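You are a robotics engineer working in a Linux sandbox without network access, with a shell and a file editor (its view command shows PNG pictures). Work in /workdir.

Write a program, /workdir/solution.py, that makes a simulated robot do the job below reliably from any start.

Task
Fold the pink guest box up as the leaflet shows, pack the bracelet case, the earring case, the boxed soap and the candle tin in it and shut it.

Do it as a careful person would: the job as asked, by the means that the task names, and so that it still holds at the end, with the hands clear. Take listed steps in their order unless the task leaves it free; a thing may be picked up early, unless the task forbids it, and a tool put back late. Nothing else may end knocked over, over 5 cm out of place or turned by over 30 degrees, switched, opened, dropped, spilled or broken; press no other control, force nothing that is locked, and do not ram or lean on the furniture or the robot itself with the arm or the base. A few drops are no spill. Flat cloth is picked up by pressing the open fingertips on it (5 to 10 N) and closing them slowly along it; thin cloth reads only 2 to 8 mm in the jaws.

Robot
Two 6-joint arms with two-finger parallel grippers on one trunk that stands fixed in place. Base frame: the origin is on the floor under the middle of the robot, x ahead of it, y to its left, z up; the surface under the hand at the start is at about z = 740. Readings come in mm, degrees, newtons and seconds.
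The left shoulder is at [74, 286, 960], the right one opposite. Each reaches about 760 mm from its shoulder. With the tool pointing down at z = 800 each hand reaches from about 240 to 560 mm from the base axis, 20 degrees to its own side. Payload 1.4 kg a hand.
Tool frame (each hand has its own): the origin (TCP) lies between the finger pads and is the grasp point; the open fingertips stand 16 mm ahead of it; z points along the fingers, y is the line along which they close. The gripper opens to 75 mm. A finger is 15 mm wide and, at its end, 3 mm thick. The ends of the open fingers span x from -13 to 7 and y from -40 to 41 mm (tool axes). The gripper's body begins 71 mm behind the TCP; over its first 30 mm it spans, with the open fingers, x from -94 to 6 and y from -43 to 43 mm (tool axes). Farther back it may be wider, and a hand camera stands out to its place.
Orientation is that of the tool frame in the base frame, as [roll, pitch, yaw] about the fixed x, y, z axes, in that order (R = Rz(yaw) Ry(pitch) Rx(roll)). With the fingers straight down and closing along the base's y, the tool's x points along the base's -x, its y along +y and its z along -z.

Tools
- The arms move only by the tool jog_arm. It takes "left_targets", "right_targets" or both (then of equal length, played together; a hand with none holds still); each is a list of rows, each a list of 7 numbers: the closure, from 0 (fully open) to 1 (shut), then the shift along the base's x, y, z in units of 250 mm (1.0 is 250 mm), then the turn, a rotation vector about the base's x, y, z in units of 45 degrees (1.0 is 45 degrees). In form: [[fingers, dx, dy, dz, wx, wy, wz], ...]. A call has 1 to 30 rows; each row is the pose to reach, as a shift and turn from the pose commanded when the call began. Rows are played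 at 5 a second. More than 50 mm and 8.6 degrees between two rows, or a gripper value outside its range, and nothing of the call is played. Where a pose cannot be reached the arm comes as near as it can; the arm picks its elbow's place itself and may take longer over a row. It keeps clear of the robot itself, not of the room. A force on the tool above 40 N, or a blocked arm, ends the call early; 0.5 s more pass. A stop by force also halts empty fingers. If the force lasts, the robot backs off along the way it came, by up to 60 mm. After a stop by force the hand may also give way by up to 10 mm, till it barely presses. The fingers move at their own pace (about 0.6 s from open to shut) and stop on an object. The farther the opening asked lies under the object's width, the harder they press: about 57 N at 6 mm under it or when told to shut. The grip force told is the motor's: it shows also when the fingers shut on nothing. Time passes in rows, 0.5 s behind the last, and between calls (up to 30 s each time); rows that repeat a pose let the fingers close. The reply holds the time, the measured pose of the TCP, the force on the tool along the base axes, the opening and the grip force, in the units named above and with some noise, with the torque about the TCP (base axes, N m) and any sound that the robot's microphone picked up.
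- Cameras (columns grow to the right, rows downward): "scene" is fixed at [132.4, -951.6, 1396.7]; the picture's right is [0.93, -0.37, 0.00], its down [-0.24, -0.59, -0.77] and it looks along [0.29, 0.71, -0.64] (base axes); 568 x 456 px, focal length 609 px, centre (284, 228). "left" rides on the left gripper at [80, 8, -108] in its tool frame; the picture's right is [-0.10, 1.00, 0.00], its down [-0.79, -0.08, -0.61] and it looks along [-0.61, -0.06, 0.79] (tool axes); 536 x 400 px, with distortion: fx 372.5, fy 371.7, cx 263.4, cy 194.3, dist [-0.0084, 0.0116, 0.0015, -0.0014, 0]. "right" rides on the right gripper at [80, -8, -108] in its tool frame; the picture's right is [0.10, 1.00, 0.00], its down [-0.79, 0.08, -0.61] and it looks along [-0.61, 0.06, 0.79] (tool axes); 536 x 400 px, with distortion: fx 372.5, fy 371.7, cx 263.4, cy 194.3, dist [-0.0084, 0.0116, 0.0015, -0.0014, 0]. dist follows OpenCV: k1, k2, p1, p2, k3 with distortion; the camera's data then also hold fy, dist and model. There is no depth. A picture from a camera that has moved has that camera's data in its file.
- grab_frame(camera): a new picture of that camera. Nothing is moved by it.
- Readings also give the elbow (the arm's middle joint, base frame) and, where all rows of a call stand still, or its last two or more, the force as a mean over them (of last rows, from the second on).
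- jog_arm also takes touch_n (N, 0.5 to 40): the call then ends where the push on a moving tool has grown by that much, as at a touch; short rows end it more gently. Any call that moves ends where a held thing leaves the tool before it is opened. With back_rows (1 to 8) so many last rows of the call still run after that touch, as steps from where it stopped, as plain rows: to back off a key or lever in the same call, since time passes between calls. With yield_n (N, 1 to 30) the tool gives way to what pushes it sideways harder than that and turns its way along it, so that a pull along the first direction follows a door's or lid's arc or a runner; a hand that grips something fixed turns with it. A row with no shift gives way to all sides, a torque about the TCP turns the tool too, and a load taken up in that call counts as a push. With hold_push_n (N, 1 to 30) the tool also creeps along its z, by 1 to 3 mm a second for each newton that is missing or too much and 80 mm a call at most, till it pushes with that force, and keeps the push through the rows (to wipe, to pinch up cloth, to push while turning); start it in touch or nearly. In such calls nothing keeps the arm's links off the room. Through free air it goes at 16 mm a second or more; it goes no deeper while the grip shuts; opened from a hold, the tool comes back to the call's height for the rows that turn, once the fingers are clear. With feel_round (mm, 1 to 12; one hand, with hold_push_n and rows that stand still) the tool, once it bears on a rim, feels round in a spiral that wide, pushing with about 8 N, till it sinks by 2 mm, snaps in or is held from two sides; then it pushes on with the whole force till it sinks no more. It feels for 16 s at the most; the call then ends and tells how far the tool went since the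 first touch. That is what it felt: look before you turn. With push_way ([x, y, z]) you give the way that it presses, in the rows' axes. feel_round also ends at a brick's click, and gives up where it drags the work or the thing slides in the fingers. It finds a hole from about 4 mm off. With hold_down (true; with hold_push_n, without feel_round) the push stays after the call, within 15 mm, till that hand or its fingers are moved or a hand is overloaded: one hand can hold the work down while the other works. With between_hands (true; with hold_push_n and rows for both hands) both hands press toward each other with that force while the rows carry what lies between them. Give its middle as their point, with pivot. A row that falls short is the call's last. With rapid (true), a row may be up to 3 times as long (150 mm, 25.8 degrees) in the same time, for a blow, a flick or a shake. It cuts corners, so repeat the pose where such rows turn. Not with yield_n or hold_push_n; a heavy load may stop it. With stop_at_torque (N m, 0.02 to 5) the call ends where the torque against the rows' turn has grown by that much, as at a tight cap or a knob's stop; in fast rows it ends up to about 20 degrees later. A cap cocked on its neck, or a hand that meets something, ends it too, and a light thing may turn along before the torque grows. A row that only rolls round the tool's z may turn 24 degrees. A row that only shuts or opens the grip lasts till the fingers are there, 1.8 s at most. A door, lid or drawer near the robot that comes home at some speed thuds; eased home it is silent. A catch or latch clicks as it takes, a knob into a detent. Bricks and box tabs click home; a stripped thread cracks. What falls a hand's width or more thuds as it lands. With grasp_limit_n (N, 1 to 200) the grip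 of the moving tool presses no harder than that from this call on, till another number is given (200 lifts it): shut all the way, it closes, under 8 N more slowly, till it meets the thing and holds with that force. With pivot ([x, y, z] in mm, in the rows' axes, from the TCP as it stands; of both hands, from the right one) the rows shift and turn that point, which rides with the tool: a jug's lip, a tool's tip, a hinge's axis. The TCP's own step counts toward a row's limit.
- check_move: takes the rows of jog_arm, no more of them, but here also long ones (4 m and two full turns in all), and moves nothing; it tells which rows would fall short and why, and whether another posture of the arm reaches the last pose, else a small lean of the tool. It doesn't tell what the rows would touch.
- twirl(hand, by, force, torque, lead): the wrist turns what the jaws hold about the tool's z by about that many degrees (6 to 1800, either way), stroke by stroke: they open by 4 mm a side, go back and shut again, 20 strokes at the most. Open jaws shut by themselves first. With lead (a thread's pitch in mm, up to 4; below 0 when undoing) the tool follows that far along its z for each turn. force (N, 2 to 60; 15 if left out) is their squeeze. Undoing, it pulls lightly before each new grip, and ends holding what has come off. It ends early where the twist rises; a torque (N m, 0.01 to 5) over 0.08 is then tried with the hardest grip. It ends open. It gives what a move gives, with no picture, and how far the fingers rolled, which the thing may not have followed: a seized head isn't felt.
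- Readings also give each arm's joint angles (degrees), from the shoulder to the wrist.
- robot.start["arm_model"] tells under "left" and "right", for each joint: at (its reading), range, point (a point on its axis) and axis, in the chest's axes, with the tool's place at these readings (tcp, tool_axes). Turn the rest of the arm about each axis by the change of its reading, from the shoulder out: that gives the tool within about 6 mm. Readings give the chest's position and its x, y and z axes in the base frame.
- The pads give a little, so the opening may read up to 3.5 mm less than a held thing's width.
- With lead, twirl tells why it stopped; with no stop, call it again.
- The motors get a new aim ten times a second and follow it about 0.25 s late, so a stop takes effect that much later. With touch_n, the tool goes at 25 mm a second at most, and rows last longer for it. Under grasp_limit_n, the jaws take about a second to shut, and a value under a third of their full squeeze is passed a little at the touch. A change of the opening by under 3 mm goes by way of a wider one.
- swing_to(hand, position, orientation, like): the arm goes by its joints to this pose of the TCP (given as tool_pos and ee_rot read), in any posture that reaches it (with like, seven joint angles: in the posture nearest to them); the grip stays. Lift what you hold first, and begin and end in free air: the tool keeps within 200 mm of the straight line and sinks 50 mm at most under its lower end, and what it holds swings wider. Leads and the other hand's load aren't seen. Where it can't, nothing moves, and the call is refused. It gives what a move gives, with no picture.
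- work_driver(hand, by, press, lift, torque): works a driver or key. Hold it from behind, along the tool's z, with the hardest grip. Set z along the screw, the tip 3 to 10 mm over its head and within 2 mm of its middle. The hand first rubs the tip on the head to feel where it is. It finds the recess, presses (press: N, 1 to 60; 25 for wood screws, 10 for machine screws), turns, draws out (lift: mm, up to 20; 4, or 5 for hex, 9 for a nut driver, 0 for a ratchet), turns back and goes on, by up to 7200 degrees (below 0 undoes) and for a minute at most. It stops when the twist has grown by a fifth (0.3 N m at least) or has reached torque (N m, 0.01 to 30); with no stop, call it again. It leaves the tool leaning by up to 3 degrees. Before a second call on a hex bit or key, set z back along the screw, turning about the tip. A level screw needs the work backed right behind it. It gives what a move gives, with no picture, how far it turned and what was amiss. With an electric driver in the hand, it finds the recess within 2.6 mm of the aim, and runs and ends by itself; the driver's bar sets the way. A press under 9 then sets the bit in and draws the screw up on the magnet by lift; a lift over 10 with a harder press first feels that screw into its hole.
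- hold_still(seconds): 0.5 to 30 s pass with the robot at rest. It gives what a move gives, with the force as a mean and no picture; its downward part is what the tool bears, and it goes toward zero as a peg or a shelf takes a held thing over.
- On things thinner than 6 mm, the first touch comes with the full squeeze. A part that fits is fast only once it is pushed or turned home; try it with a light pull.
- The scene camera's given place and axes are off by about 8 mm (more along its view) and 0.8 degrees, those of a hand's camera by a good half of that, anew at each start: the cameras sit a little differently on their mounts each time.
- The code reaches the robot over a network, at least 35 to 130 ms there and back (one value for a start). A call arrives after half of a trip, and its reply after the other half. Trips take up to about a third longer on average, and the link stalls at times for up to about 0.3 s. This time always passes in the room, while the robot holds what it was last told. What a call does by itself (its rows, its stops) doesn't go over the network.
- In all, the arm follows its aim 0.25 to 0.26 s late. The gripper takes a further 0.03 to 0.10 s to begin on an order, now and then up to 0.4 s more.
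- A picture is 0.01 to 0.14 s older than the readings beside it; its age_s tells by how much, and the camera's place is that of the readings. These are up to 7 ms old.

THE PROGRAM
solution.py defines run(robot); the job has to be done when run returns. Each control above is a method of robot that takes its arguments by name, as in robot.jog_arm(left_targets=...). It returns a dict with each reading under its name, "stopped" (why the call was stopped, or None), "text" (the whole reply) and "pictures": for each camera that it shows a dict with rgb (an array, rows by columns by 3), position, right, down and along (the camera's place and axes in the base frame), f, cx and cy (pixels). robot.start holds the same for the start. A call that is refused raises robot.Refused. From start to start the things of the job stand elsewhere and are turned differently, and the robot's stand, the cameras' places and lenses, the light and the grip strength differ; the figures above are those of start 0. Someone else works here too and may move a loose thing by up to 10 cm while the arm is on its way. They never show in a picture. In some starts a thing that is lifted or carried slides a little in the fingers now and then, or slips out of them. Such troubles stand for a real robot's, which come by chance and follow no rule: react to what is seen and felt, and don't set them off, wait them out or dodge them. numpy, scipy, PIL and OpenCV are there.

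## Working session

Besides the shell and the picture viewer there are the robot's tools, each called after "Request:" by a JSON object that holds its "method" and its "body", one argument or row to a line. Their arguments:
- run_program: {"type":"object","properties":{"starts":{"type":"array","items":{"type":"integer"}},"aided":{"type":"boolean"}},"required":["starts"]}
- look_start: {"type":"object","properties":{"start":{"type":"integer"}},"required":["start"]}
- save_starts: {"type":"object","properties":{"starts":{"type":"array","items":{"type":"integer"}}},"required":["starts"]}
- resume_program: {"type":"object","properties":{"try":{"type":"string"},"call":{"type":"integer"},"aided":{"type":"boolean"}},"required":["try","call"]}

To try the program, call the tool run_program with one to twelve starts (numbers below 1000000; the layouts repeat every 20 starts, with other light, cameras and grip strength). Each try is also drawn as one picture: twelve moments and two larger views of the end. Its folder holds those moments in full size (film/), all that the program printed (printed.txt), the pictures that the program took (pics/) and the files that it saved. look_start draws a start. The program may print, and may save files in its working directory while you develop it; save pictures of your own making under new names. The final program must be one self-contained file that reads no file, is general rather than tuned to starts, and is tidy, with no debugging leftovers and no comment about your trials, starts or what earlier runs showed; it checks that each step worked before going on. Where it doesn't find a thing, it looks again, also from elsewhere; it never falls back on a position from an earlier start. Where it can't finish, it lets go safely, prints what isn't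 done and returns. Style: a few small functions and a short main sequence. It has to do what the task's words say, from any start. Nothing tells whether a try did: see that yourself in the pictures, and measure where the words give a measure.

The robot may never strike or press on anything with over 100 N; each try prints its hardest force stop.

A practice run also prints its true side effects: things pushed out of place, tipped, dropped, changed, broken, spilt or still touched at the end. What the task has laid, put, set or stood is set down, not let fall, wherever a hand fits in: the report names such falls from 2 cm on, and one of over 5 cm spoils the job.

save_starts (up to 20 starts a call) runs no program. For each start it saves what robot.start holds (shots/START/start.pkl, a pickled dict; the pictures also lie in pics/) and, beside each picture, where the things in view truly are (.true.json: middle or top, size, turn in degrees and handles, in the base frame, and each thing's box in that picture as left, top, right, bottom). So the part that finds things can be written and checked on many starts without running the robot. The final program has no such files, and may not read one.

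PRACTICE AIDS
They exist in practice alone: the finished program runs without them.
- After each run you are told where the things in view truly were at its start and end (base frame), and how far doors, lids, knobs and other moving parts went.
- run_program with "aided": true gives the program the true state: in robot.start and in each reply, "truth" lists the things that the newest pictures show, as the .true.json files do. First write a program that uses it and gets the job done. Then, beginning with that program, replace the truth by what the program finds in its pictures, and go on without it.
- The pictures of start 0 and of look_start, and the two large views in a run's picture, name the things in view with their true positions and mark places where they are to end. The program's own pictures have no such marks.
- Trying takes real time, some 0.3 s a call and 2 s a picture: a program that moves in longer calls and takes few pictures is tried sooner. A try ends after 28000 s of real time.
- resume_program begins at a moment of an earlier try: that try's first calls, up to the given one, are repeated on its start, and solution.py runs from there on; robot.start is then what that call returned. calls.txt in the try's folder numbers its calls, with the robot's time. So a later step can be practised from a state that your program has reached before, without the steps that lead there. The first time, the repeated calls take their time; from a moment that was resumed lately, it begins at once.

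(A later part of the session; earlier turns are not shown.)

View /workdir/w/a.png

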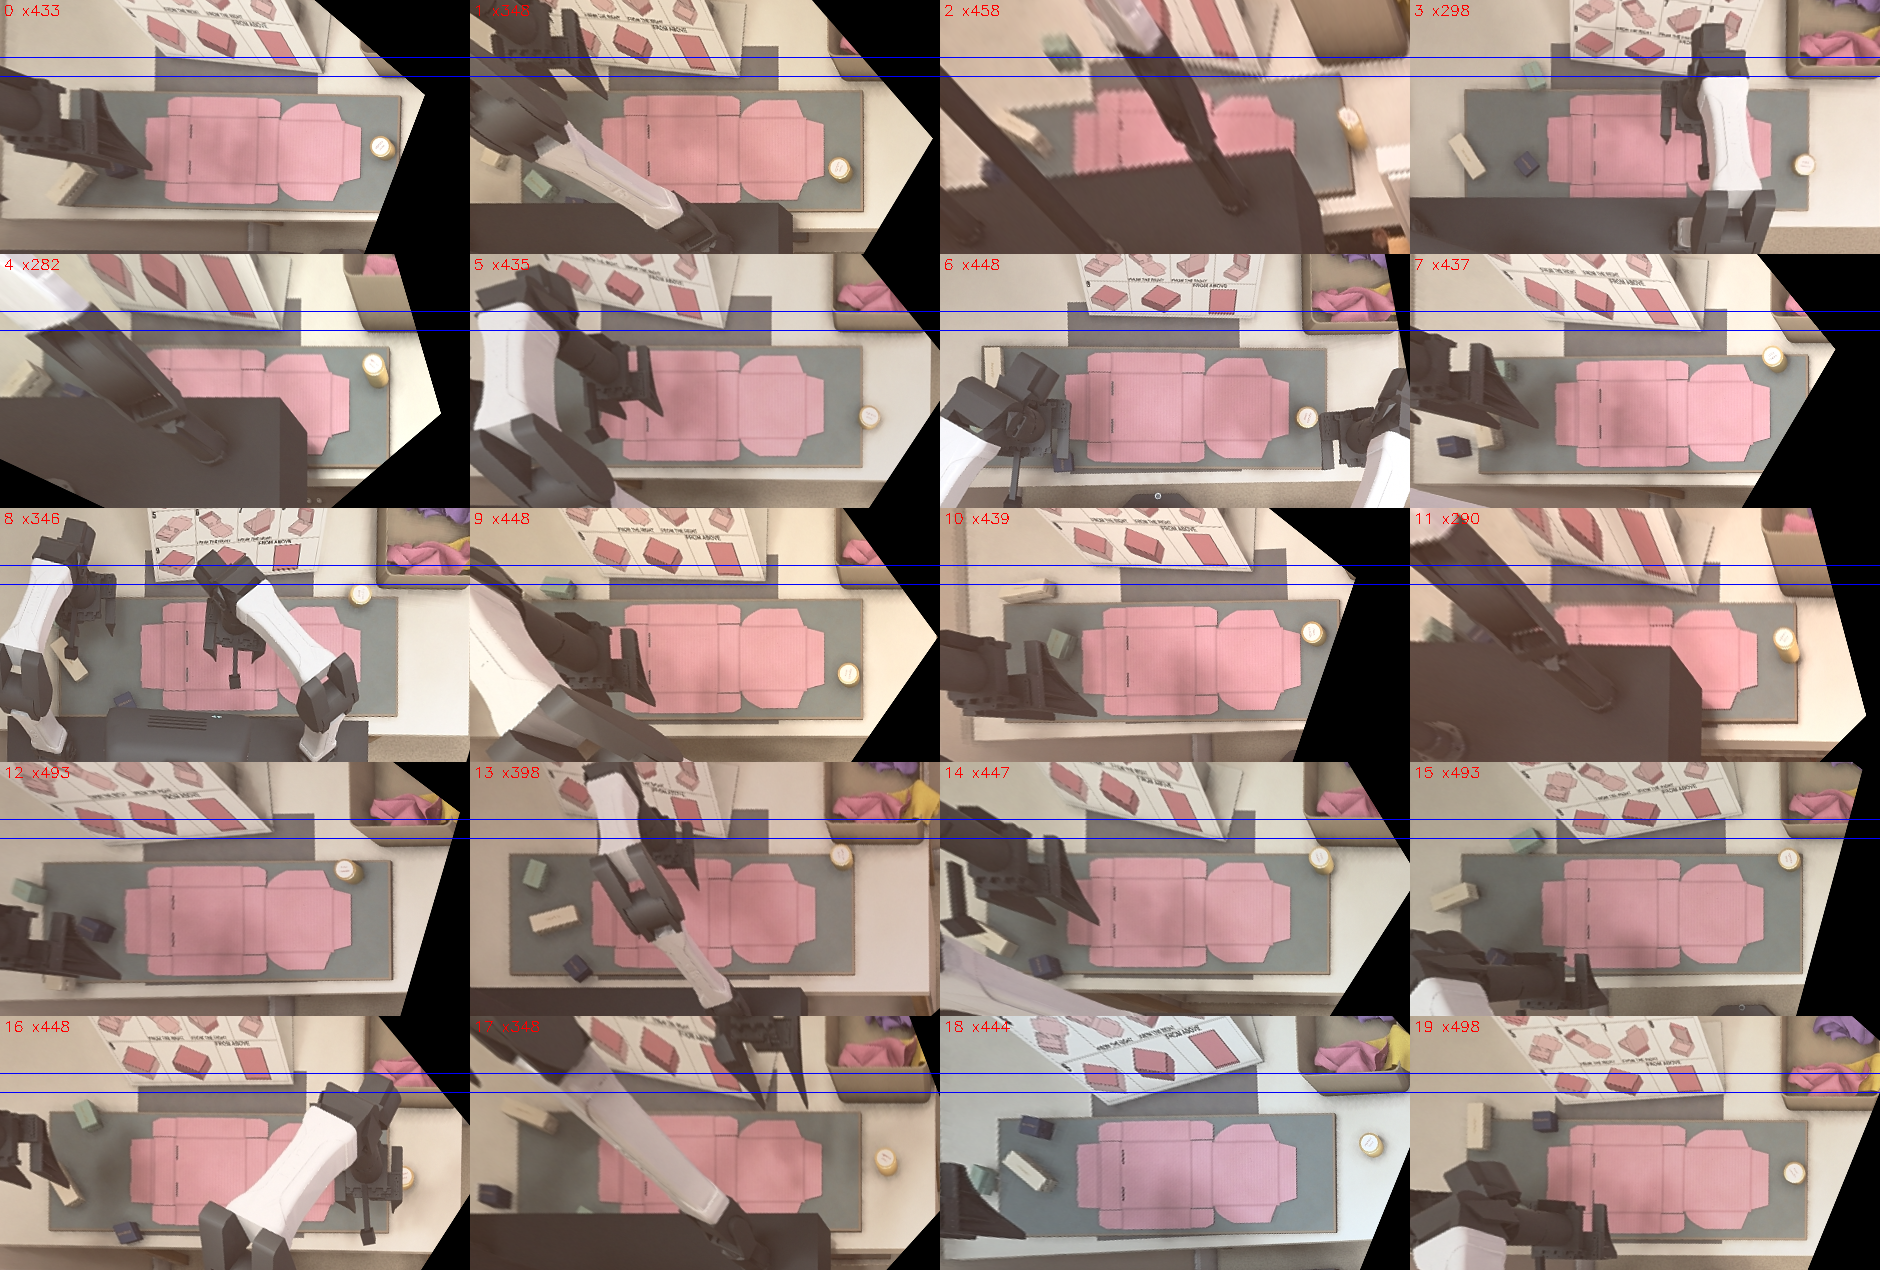

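```bash
cd /workdir; ls -la . p w | head -100; wc -l p/*.py w/dev.py; cat solution.py
```

```text
.:
total 36
drwxr-xr-x  8 agent agent 4096 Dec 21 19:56 .
drwxr-xr-x 22 root  root  4096 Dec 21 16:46 ..
drwxr-xr-x  2 agent agent 4096 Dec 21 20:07 p
drwxr-xr-x  2 agent agent 4096 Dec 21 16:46 pics
drwxr-xr-x 45 agent agent 4096 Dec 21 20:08 runs
drwxr-xr-x 22 agent agent 4096 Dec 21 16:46 shots
-rw-r--r--  1 agent agent 1135 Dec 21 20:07 solution.py
drwxr-xr-x  3 agent agent 4096 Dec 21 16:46 start0
drwxr-xr-x  3 agent agent 4096 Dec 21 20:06 w

p:
total 56
drwxr-xr-x 2 agent agent  4096 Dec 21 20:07 .
drwxr-xr-x 8 agent agent  4096 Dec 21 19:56 ..
-rw-r--r-- 1 agent agent  5958 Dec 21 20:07 a_geom.py
-rw-r--r-- 1 agent agent 15008 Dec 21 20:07 b_arm.py
-rw-r--r-- 1 agent agent 12311 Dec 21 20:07 d_fold.py
-rw-r--r-- 1 agent agent  4621 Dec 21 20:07 e_pack.py

w:
total 5800
drwxr-xr-x 3 agent agent    4096 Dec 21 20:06 .
drwxr-xr-x 8 agent agent    4096 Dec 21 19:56 ..
-rw-r--r-- 1 agent agent   83155 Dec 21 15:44 C.pkl
drwxr-xr-x 2 agent agent    4096 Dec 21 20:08 __pycache__
-rw-r--r-- 1 agent agent 3062404 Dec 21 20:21 a.png
-rw-r--r-- 1 agent agent 2640687 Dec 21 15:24 b.png
-rw-r--r-- 1 agent agent    1932 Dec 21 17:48 balls.pkl
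-rw-r--r-- 1 agent agent    2355 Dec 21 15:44 cal.py
-rw-r--r-- 1 agent agent    3936 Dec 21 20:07 dev.py
-rw-r--r-- 1 agent agent    2376 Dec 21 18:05 dry.py
-rw-r--r-- 1 agent agent    1644 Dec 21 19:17 feas.py
-rw-r--r-- 1 agent agent    6900 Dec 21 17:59 fold.py
-rw-r--r-- 1 agent agent    1203 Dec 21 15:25 geo.py
-rw-r--r-- 1 agent agent    3293 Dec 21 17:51 kin.py
-rw-r--r-- 1 agent agent     713 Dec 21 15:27 kin0.py
-rwxr-xr-x 1 agent agent     342 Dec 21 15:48 last.sh
-rw-r--r-- 1 agent agent    1579 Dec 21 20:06 lay.py
-rw-r--r-- 1 agent agent    7752 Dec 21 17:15 lib.py
-rw-r--r-- 1 agent agent    1919 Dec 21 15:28 lib0.py
-rw-r--r-- 1 agent agent     868 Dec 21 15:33 mont.py
-rw-r--r-- 1 agent agent     876 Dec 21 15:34 rect.py
-rw-r--r-- 1 agent agent     665 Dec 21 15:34 t1.py
-rw-r--r-- 1 agent agent     786 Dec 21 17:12 t10.py
-rw-r--r-- 1 agent agent    3532 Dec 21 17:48 t11.py
-rw-r--r-- 1 agent agent     729 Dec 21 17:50 t12.py
-rw-r--r-- 1 agent agent     565 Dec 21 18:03 t13.py
-rw-r--r-- 1 agent agent    2772 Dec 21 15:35 t2.py
-rw-r--r-- 1 agent agent    2132 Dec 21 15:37 t3.py
-rw-r--r-- 1 agent agent    2694 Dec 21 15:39 t4.py
-rw-r--r-- 1 agent agent     745 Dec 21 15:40 t5.py
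-rw-r--r-- 1 agent agent    1808 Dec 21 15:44 t6.py
-rw-r--r-- 1 agent agent    1508 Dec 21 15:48 t7.py
-rw-r--r-- 1 agent agent    2949 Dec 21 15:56 t8.py
-rw-r--r-- 1 agent agent    1146 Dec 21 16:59 t9.py
-rw-r--r-- 1 agent agent     723 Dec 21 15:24 tr.py
-rw-r--r-- 1 agent agent    4150 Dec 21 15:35 vis0.py
  159 p/a_geom.py
  303 p/b_arm.py
  259 p/d_fold.py
   96 p/e_pack.py
   61 w/dev.py
  878 total
import sys; sys.path.insert(0,'/workdir/w')
from dev import *
def run(link):
    r=known(link,'003_start17'); L,R=r.left,r.right; box=r.box; P=box.place
    if not DRY:
        restore(r,'037','front')
        _,(a,),_=r.choose([(L,[Aim(P(0,86,54),down(f),0.)]) for f in (-90,90)])
        r.fly(L,raised(a,66)); r.move(L,a._replace(rows=3),a._replace(force=-25*Z,rows=5),a._replace(rows=4),raised(a,70)); r.park(L)
        fold_ears(r,R,'back',[(0,55)],158)
        spots=[(0,-50),(0,-25),(0,0)]
        fold_over(r,[R],'far wing',(0,20,-20),spots,160)
        fold_over(r,[R],'near wing',(0,20,-20),spots,160); keep(r,'wings')
        fold_over(r,[R],'flap',(0,20,-20),spots,115); keep(r,'flap')
    else: box.bend.update({k:90 for k in PANELS if 'side' in k or k[-3:]=='ear' or k in('front','ridge','inner','flap','far wing','near wing')}); box.at=vec(39,8,0); r.park(L); r.park(R)
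    raise_lid(r); r.park(R); snap(r); see(r); keep(r,'raised')
    for it in r.items:
        if it.round: r.park(L)
        pack(r,it); snap(r,'right' if it.round else 'left'); see(r)
    r.park(R); snap(r); see(r); keep(r,'packed')
    shut_lid(r)
```

```bash
cd /workdir; cat p/a_geom.py p/b_arm.py
```

```text
"""Folds the pink guest box, packs it and shuts it.

Places are in mm, angles in degrees.  The world frame is that of the flat blank as first
seen: origin on top of the middle of its floor, y toward the front wall, x away from the robot.
"""
from collections import namedtuple
from itertools import count, product

import cv2
import numpy as np
from scipy import ndimage
from scipy.spatial.transform import Rotation

X, Y, Z = np.eye(3)
NONE = np.zeros(3)


class Failed(Exception):
    """A step could not be done."""


# ---------------------------------------------------------------- geometry

def vec(*values):
    return np.array(values, float)


def norm(v):
    return float(np.linalg.norm(v))


def sin(a):
    return np.sin(np.radians(a))


def cos(a):
    return np.cos(np.radians(a))


def atan2(y, x):
    return np.degrees(np.arctan2(y, x))


def turn(v):
    """Rotation matrix of a rotation vector in degrees."""
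    return cv2.Rodrigues(np.radians(np.asarray(v, float)))[0]


def turn_of(R):
    return np.degrees(Rotation.from_matrix(R).as_rotvec())


def down(yaw=0., tilt=0., toward=0.):
    """Tool pointing down, its camera on the side opposite to yaw, its tip leading by tilt toward an azimuth."""
    return turn(vec(sin(toward), -cos(toward), 0) * tilt) @ turn(Z * yaw) @ np.diag([-1., 1, -1])


# ---------------------------------------------------------------- the blank

def mirrored(half):
    return half + [(-x, y) for x, y in half[::-1]]


def flat_panels():
    """name: (parent, point on its crease, direction away from the parent, outline) in the flat blank."""
    panels = {
        'floor': (None, (0, 0), (0, 1), mirrored([(86.5, -91.6), (86.5, 91.6)])),
        'front': ('floor', (0, 91.6), (0, 1), mirrored([(86.5, 91.6), (86.5, 144.6)])),
        'ridge': ('front', (0, 144.6), (0, 1), mirrored([(84, 144.6), (84, 151.3)])),
        'inner': ('ridge', (0, 151.3), (0, 1), mirrored([(84, 151.3), (81, 202.4), (63, 202.4), (61, 205.4),
                                                         (31, 205.4), (29, 202.4)])),
        'back': ('floor', (0, -91.6), (0, -1), mirrored([(86.5, -144.8), (86.5, -91.6)])),
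        'lid': ('back', (0, -144.8), (0, -1), mirrored([(82.2, -318), (82.2, -144.8)])),
        'flap': ('lid', (0, -318), (0, -1), mirrored([(66, -364.2), (78, -318)]))}
    wing = [(82.2, -149.5), (82.2, -312.5), (127.8, -294.4), (127.8, -198), (115.5, -176.4), (99.8, -157.4)]
    ear = [(89.5, 88), (138, 88), (138, 128), (128, 148.2), (89.5, 148.2)]
    for where, s in (('far', 1), ('near', -1)):
        side = where + ' side'
        panels[side] = ('floor', (s * 86.5, 0), (s, 0),
                        [(s * 86.5, -88), (s * 139.9, -88), (s * 139.9, 88), (s * 86.5, 88)][::s])
        panels[where + ' wing'] = ('lid', (s * 82.2, -245), (s, 0), [(s * x, y) for x, y in wing][::s])
        for end, e in (('front', 1), ('back', -1)):
            panels[f'{where} {end} ear'] = (side, (s * 114, e * 88), (0, e), [(s * x, e * y) for x, y in ear][::s * e])
    return {name: (parent, vec(*at, 0), vec(*out, 0), np.array([(*p, 0.) for p in outline]))
            for name, (parent, at, out, outline) in panels.items()}


PANELS = flat_panels()
CARD = 3.


class Box:
    """Where the blank lies and how far each crease is bent."""

    def __init__(self):
        self.at = np.zeros(3)
        self.yaw = 0.
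        self.bend = dict.fromkeys(PANELS, 0.)

    def way(self, *v):
        return turn(Z * self.yaw) @ vec(*v)

    def place(self, *p):
        return self.at + self.way(*p)

    def frames(self, **bends):
        """name: (R, t) that carry each panel from the flat blank to the world."""
        bend, frames = {**self.bend, **bends}, {None: (turn(Z * self.yaw), self.at)}
        for name, (parent, at, out, _) in PANELS.items():
            R, t = frames[parent]
            fold, hinge = turn(vec(out[1], -out[0], 0) * bend[name]), at - Z * CARD / 2
            frames[name] = R @ fold, t + R @ (hinge - fold @ hinge)
        return frames

    def point(self, name, *p, **bends):
        """Where a point of the flat blank has come to."""
        R, t = self.frames(**bends)[name]
        return R @ vec(*p) + t

    def rims(self, skip=()):
        """Points along the edges of the panels, where they stand up."""
        frames, points = self.frames(), [-1000 * Z]
        for name, (_, _, _, outline) in PANELS.items():
            if name not in skip:
                R, t = frames[name]
                for a, b in zip(outline, np.roll(outline, -1, 0)):
                    points.append(np.linspace(a, b, int(norm(b - a) / 10) + 2) @ R.T + t)
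        points = np.vstack(points)
        return points[abs(points[:, 2]) > 22]




class Item:
    """One of the things to pack: its middle, and its axes along its length, width and height."""

    def __init__(self, name, size, place):
        self.name, self.size, self.place = name, vec(*size), place
        self.at, self.R = None, np.eye(3)
        self.round = 'tin' in name

    def outline(self):
        if self.round:
            return np.array([(cos(a), sin(a), 0) for a in range(0, 360, 20)]) * self.size / 2
        return np.array([(1, 1, 0), (-1, 1, 0), (-1, -1, 0), (1, -1, 0)]) * self.size / 2

    def rim(self):
        if self.at is None:
            return np.zeros((0, 3))
        corners = self.outline()
        ring = np.vstack([np.linspace(a, b, int(norm(b - a) / 8) + 1, endpoint=False)
                          for a, b in zip(corners, np.roll(corners, -1, 0))])
        return np.vstack([ring * k + Z * self.size[2] / 2 for k in (1, .5)]) @ self.R.T + self.at


def things_to_pack():
    """The items with their sizes and their places (x, y, turn) on the floor of the box."""
    return [Item('bracelet case', (115, 40, 22), (0, 44, 0)), Item('earring case', (46, 46, 26), (-41, -8, 0)),
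            Item('boxed soap', (65, 42, 22), (-12, -61, 0)), Item('candle tin', (54, 54, 26), (45, -16, 0))]
# ---------------------------------------------------------------- the arms

LOWEST, HIGHEST = vec(-148, -88, 2, -88, 2, -118), vec(173, 118, 175, 88, 178, 118)
STIFFNESS = vec(1.35, 1.35, 1.35, .2, .2, .2)  # N m per degree
LASH = vec(.155, .03, .03, .07, .04, .04)  # how far a joint trails its reading
TIP = vec(0, 0, 15.5)
OPEN = 75.
# Balls that cover an arm: link, centre, radius, and 1 for a pair on the fingers, 2 for a fixed pair.
BALLS = [(6, 5, 4, 13, 1, 1), (6, -5, 17, -13, 1, 1), (6, 2, 21, -45, 6, 1), (6, -24, 14, -34, 1, 1),
         (6, -69, 15, -47, 4, 1), (6, -23, 21, -67, 3, 1), (6, 1, 32, -76, 4, 2), (6, -83, 35, -83, 5, 2),
         (6, -40, 37, -86, 5, 2), (6, -42, 0, -135, 24, 0), (6, -45, 0, -152, 30, 0), (6, 90, 0, -118, 8, 0),
         (6, 35, 0, -111, 8, 0), (4, -60, 0, 0, 35, 0), (4, 0, 0, -5, 32, 0), (3, 8, 0, 8, 43, 0),
         (2, 0, 0, 0, 45, 0)] + [(2, -60, 0, z, 34, 0) for z in (50, 100, 150, 200)]
BALLS = np.array([(link, x, y * s, z, r, s * (pair == 1)) for link, x, y, z, r, pair in BALLS
                  for s in ((1, -1) if pair else (1,))], float)
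RADII = BALLS[:, 4]

# What a hand is to do: the place midway between its fingertips, its orientation and opening, the force
# that it exerts and where along the closing line, and in how many rows it gets there (0: by the distance).
Aim = namedtuple('Aim', 'p R width force lever rows', defaults=(OPEN, NONE, 0., 0))


class Arm:
    """Kinematics of one arm, with the errors of its readings as calibrated."""

    def __init__(self, name):
        self.name, self.sign = name, 1. if name == 'right' else -1.
        s = self.sign
        self.axes = np.array([Z * s, Y, Y, Y, X * s, Z * s])
        self.pivots = np.array([[60, 0, 960], [80, 0, 960], [80, 0, 1224], [20, 0, 1469], [20, 0, 1543],
                                [20, 0, 1578], [64, 0, 1709.3]]) - Y * 300 * s
        self.base = np.eye(3), np.zeros(3)
        self.errors = np.zeros(24)  # base shift and turn, joint offsets, camera shift and turn, sag
        self.travel = np.zeros(6)
        self.q = self.aim = None

    def links(self, q):
        """Orientation and origin of each link, the tool last, in the base frame."""
        R, t, Rs, ts = np.eye(3), NONE, [], []
        for axis, pivot, angle in zip(self.axes, self.pivots, q - vec(0, 0, 0, 0, 90, 0)):
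            ts.append(R @ pivot + t)
            R = R @ turn(axis * angle)
            t = ts[-1] - R @ pivot
            Rs.append(R)
        return np.array(Rs + [R]), np.array(ts + [R @ self.pivots[6] + t])

    def pose(self, q):
        Rs, ts = self.links(q)
        return ts[6], Rs[6]

    def angles(self, p, R):
        """Joint angles for a pose of the TCP in the base frame, and the reach that is left."""
        x, y, z = p - R @ vec(44, 0, 166.3) - self.pivots[0]
        M = turn(-Z * atan2(y, x)) @ R
        pitch = atan2(M[0, 2], M[2, 2]) % 360
        r, z = np.hypot(x, y) - 20 - 74 * sin(pitch), z - 74 * cos(pitch)
        elbow = np.degrees(np.arccos(np.clip((r * r + z * z - 264 ** 2 - 252.24 ** 2) / (2 * 264 * 252.24), -1, 1)))
        shoulder = atan2(r, z) - atan2(252.24 * sin(elbow), 264 + 252.24 * cos(elbow))
        q = vec(self.sign * atan2(y, x), shoulder, elbow + 13.76, pitch - shoulder - elbow - 13.76,
                90 - self.sign * np.degrees(np.arcsin(np.clip(M[1, 2], -1, 1))), self.sign * atan2(M[1, 0], M[1, 1]))
        return q, 512 - np.hypot(r, z)

    def torques(self, q, loads):
        """Joint torques of forces, given as (last joint that bears it, place, force)."""
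        Rs, ts = self.links(q)
        axes, torques = np.einsum('kij,kj->ki', Rs[:6], self.axes), np.zeros(6)
        for last, place, force in loads(Rs, ts):
            torques[:last + 1] += (np.cross(force, axes) * (place - ts[:6])).sum(1)[:last + 1] / 1000
        return torques

    def weight(self, q):
        return self.torques(q, lambda Rs, ts: [
            (1, (ts[1] + ts[2]) / 2, -12.75 * Z), (2, (ts[2] + ts[3]) / 2, -9.81 * Z), (3, ts[3], -3.92 * Z),
            (4, ts[4], -3.92 * Z), (5, ts[6] + Rs[6] @ vec(-44, 0, -100), -7.85 * Z)])

    def to_world(self, errors=None):
        e = self.errors if errors is None else errors
        R = turn(e[3:6]) @ self.base[0].T
        return R, e[:3] - R @ self.base[1]

    def tool(self, q, travel=0., errors=None, weight=None):
        """Where the tool truly is in the world at these readings."""
        e = self.errors if errors is None else errors
        p, R = self.pose(q + e[6:12] + e[18:] * (self.weight(q) if weight is None else weight) - LASH * travel)
        B, t = self.to_world(e)
        return B @ p + t, B @ R

    def solve(self, aim):
        """True joint angles at an aim, those to command for it, and the room left to the arm's limits."""
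        B, t = self.to_world()
        true, reach = self.angles(B.T @ (aim.p - aim.R @ TIP - t), B.T @ aim.R)
        q = true - self.errors[6:12]
        q = q - self.errors[18:] * self.weight(q)
        if aim.force.any():
            point = TIP + Y * aim.lever
            q = q + self.torques(true, lambda Rs, ts: [(5, ts[6] + Rs[6] @ point, B.T @ aim.force)]) / STIFFNESS
        return true, q, min(3 * reach, 3 * min((q - LOWEST).min(), (HIGHEST - q).min(), q[2] - 22))

    def balls(self, q, width):
        Rs, ts = self.links(q)
        link = BALLS[:, 0].astype(int)
        return np.einsum('kij,kj->ki', Rs[link], BALLS[:, 1:4] + BALLS[:, 5:] * Y * width / 2) + ts[link]

    def survey(self, aims, things=None):
        """The room that the arm has by itself through these aims, and its balls as it lies and as commanded."""
        room, balls = 99., []
        B, t = self.to_world()
        for aim in aims:
            true, q, slack = self.solve(aim)
            if slack < 0:
                return slack - 100, None
            pair = np.array([self.balls(true, aim.width), self.balls(q, aim.width)])
            torso = np.hypot(np.maximum(pair[..., 0] - 155, 0), np.maximum(abs(pair[..., 2] - 823) - 39, 0))
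            x, _, z = (pair[0] @ B.T + t).T
            leaflet = (245 - x) * cos(20) + z * sin(20)
            room = min(room, slack + 5, (torso - RADII).min() - 12, (leaflet - RADII).min() - 8,
                       (z - RADII)[BALLS[:, 5] == 0].min() - 8)
            if things is not None:
                room = min(room, hand_gap(aim, things) + 5)
            balls.append(pair)
        return room, np.array(balls)


def hand_gap(aim, points):
    """Least distance from the fingers, the gripper's body and the camera to some points."""
    x, y, z = ((points - aim.p) @ aim.R + TIP).T
    up, out = 15.5 - z, abs(y) - aim.width / 2
    finger = np.max([-up, x - 7, (-x - 6 - .93 * up) * .73, -out, out - np.maximum(2 + .16 * up, .37 * up - 1.2),
                     up - 87], 0)
    body = np.max([z + 71, -z - 230, x - 6, -94 - x, abs(y) - 45], 0)
    camera = np.max([z + 88, -z - 145, x - 105, -x, abs(y) - 32], 0)
    return min(finger.min(), body.min(), camera.min())


def arm_gap(a, b):
    """Least distance between two arms, each given by its balls at several aims."""
    gaps = np.linalg.norm(a[:, None, :, :, None] - b[None, :, :, None], axis=-1) - RADII[:, None] - RADII
    return gaps.min() - 14


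def between(a, b, t):
    return Aim(a.p + (b.p - a.p) * t, turn(turn_of(b.R @ a.R.T) * t) @ a.R, a.width + (b.width - a.width) * t,
               a.force + (b.force - a.force) * t, a.lever + (b.lever - a.lever) * t)


def raised(aim, height):
    return aim._replace(p=vec(*aim.p[:2], max(aim.p[2], height)), force=NONE, rows=0)


class Robot:
    """Moves the two arms by aims in the world frame."""

    def __init__(self, link):
        self.link, self.reading = link, link.start
        self.left, self.right = Arm('left'), Arm('right')
        self.box = Box()
        self.items = things_to_pack()
        self.clicks = 0
        for arm in (self.left, self.right):
            self.settle(arm)

    def other(self, arm):
        return self.left if arm is self.right else self.right

    def width(self, arm):
        return self.reading[arm.name + '_width']

    def joints(self, arm):
        R = Rotation.from_euler('xyz', self.reading[arm.name + '_ee_rot'], degrees=True).as_matrix()
        return arm.angles(vec(*self.reading[arm.name + '_tool_pos']), R)[0]

    def now(self, arm):
        p, R = arm.tool(self.joints(arm), arm.travel)
        return Aim(p + R @ TIP, R, min(OPEN, self.width(arm)))

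    def settle(self, arm):
        """Takes the measured pose as the commanded one."""
        arm.q, arm.aim = self.joints(arm), self.now(arm)

    def play(self, arm, rows, **options):
        """Plays rows of (joint angles, opening), cut to the length that the robot takes."""
        steps, q, longest = [], arm.q, 2.8 if options.get('rapid') else 1
        for goal, width in rows:
            for n in count(1):
                way = [q + (goal - q) * k / n for k in range(n + 1)]
                poses = [arm.pose(q) for q in way]
                if all(max(norm(p1 - p0) / 44, norm(turn_of(R1 @ R0.T)) / 8.1) < longest
                       for (p0, R0), (p1, R1) in zip(poses, poses[1:])):
                    break
            steps += [(q, width) for q in way[1:]]
            q = goal
        for first in range(0, len(steps), 30):
            (p0, R0), targets = arm.pose(arm.q), []
            for q, width in steps[first:first + 30]:
                p, R = arm.pose(q)
                targets.append([float(np.clip(1 - width / OPEN, 0, 1)), *((p - p0) / 250).tolist(),
                                *(turn_of(R @ R0.T) / 45).tolist()])
                arm.travel, arm.q = np.clip(arm.travel + (q - arm.q) / .4, -1, 1), q
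            self.reading = self.link.jog_arm(**{arm.name + '_targets': targets}, **options)
            self.clicks += self.reading['text'].count('click')
            if self.reading['stopped'] or 'out of reach' in self.reading['text']:
                self.settle(arm)
                raise Failed(f'the {arm.name} arm was held up')

    def trace(self, arm, start, aims, pace=14):
        """Rows along straight lines through the aims."""
        rows = []
        for aim in aims:
            n = aim.rows or int(max(norm(aim.p - start.p) / pace, norm(turn_of(aim.R @ start.R.T)) / 7.5,
                                    norm(aim.force - start.force) / 6) + 1)
            for k in range(1, n + 1):
                step = between(start, aim, k / n)
                _, q, slack = arm.solve(step)
                if slack < -8:
                    raise Failed(f'the {arm.name} arm does not reach')
                rows.append((q, step.width))
            start = aim
        return rows

    def move(self, arm, *aims, pace=14, **options):
        rows = self.trace(arm, arm.aim, aims, pace)
        arm.aim = aims[-1]._replace(rows=0)
        self.play(arm, rows, **options)

    def shut(self, arm, force, *aims):
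        """Shuts the jaws with a limited force, moving through the aims or else at rest."""
        rows = self.trace(arm, arm.aim, aims or [arm.aim._replace(rows=3)])
        arm.aim = (aims[-1] if aims else arm.aim)._replace(width=0., rows=0)
        self.play(arm, [(q, 0.) for q, _ in rows], grasp_limit_n=force)

    def wait(self, seconds):
        self.reading = self.link.hold_still(seconds=seconds)

    def lying(self, arm):
        """The balls of an arm as it stands."""
        return np.array([[arm.balls(arm.solve(arm.aim)[0], arm.aim.width), arm.balls(arm.q, arm.aim.width)]])

    def fly(self, arm, aim, over=None):
        """Up, across by the joints and down to the aim; round the other arm if that is in the way."""
        over = self.clearance(arm.aim.p, aim.p) if over is None else over
        start, end = self.highest(arm, arm.aim, over), self.highest(arm, aim, over)
        away, best = -Y * arm.sign, None
        for detour in (0, 60, 120):
            stops = [start] + [a._replace(p=a.p + away * detour) for a in (start, end) if detour] + [end]
            qs = [arm.solve(a)[1] for a in stops]
            way = [a + (b - a) * t for a, b in zip(qs, qs[1:]) for t in np.linspace(0, 1, 9)]
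            room = arm_gap(np.array([[arm.balls(q, OPEN)] * 2 for q in way]), self.lying(self.other(arm)))
            if best is None or room > best[0] + 3:
                best = room, qs
            if room > 0:
                break
        loose = [arm.aim._replace(force=NONE)] if arm.aim.force.any() else []
        rows = self.trace(arm, arm.aim, loose + [start], 28) if start.p[2] > arm.aim.p[2] + 1 or loose else []
        rows += [(q, aim.width) for q in best[1][1:]]
        if end.p[2] > aim.p[2] + 1:
            rows += self.trace(arm, end, [aim._replace(rows=0)], 22)
        arm.aim = aim._replace(rows=0)
        self.play(arm, rows)

    def clearance(self, a, b):
        """The height at which a hand passes over all that lies between two places."""
        points = self.things()
        near = np.linalg.norm(points[:, None, :2] - np.linspace(a, b, 9)[:, :2], axis=2).min(1) < 110
        return points[near, 2].max(initial=30) + 36

    @staticmethod
    def highest(arm, aim, height):
        """The aim raised to a height, or as near to it as the arm reaches."""
        while arm.solve(raised(aim, height))[2] < 0 and height > aim.p[2]:
            height -= 8
        return raised(aim, height)

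    def park(self, arm):
        self.fly(arm, Aim(self.box.at + vec(-40, -250 * arm.sign, max(130, self.things()[:, 2].max() + 35)), down(), arm.aim.width))

    def things(self, skip=()):
        """Points that a hand has to keep off."""
        return np.vstack([self.box.rims(skip)] + [item.rim() for item in self.items if item not in skip])

    def choose(self, plans, things=None, holds=None, least=-8, enough=18):
        """Of plans, given as (arm, aims), the one that leaves most room; with holds, also the other hand's aim."""
        best, others = (-np.inf, None, None, None), {}
        for rank, (arm, aims) in enumerate(plans):
            if best[0] > enough - .01 * rank:
                break
            other = self.other(arm)
            room, balls = arm.survey(aims[::max(1, len(aims) // 6)] + aims[-1:], things)
            if arm not in others and room > -50:
                near = self.things()
                others[arm] = ([(*other.survey([aim], near), aim) for aim in holds(other)] if holds
                               else [(99., self.lying(other), None)])
            for place, (own, hold_balls, hold) in enumerate(others.get(arm, ())):
                cost = .01 * (rank + place)
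                if min(room, own, enough) - cost > max(best[0], -50):
                    score = min(room, own, arm_gap(balls, hold_balls), enough) - cost
                    if score > best[0]:
                        best = score, arm, aims, hold
        note('room', best[1] and best[1].name, round(best[0], 2))
        if best[0] < least:
            raise Failed('the hands have no room')
        return best[1:]
```

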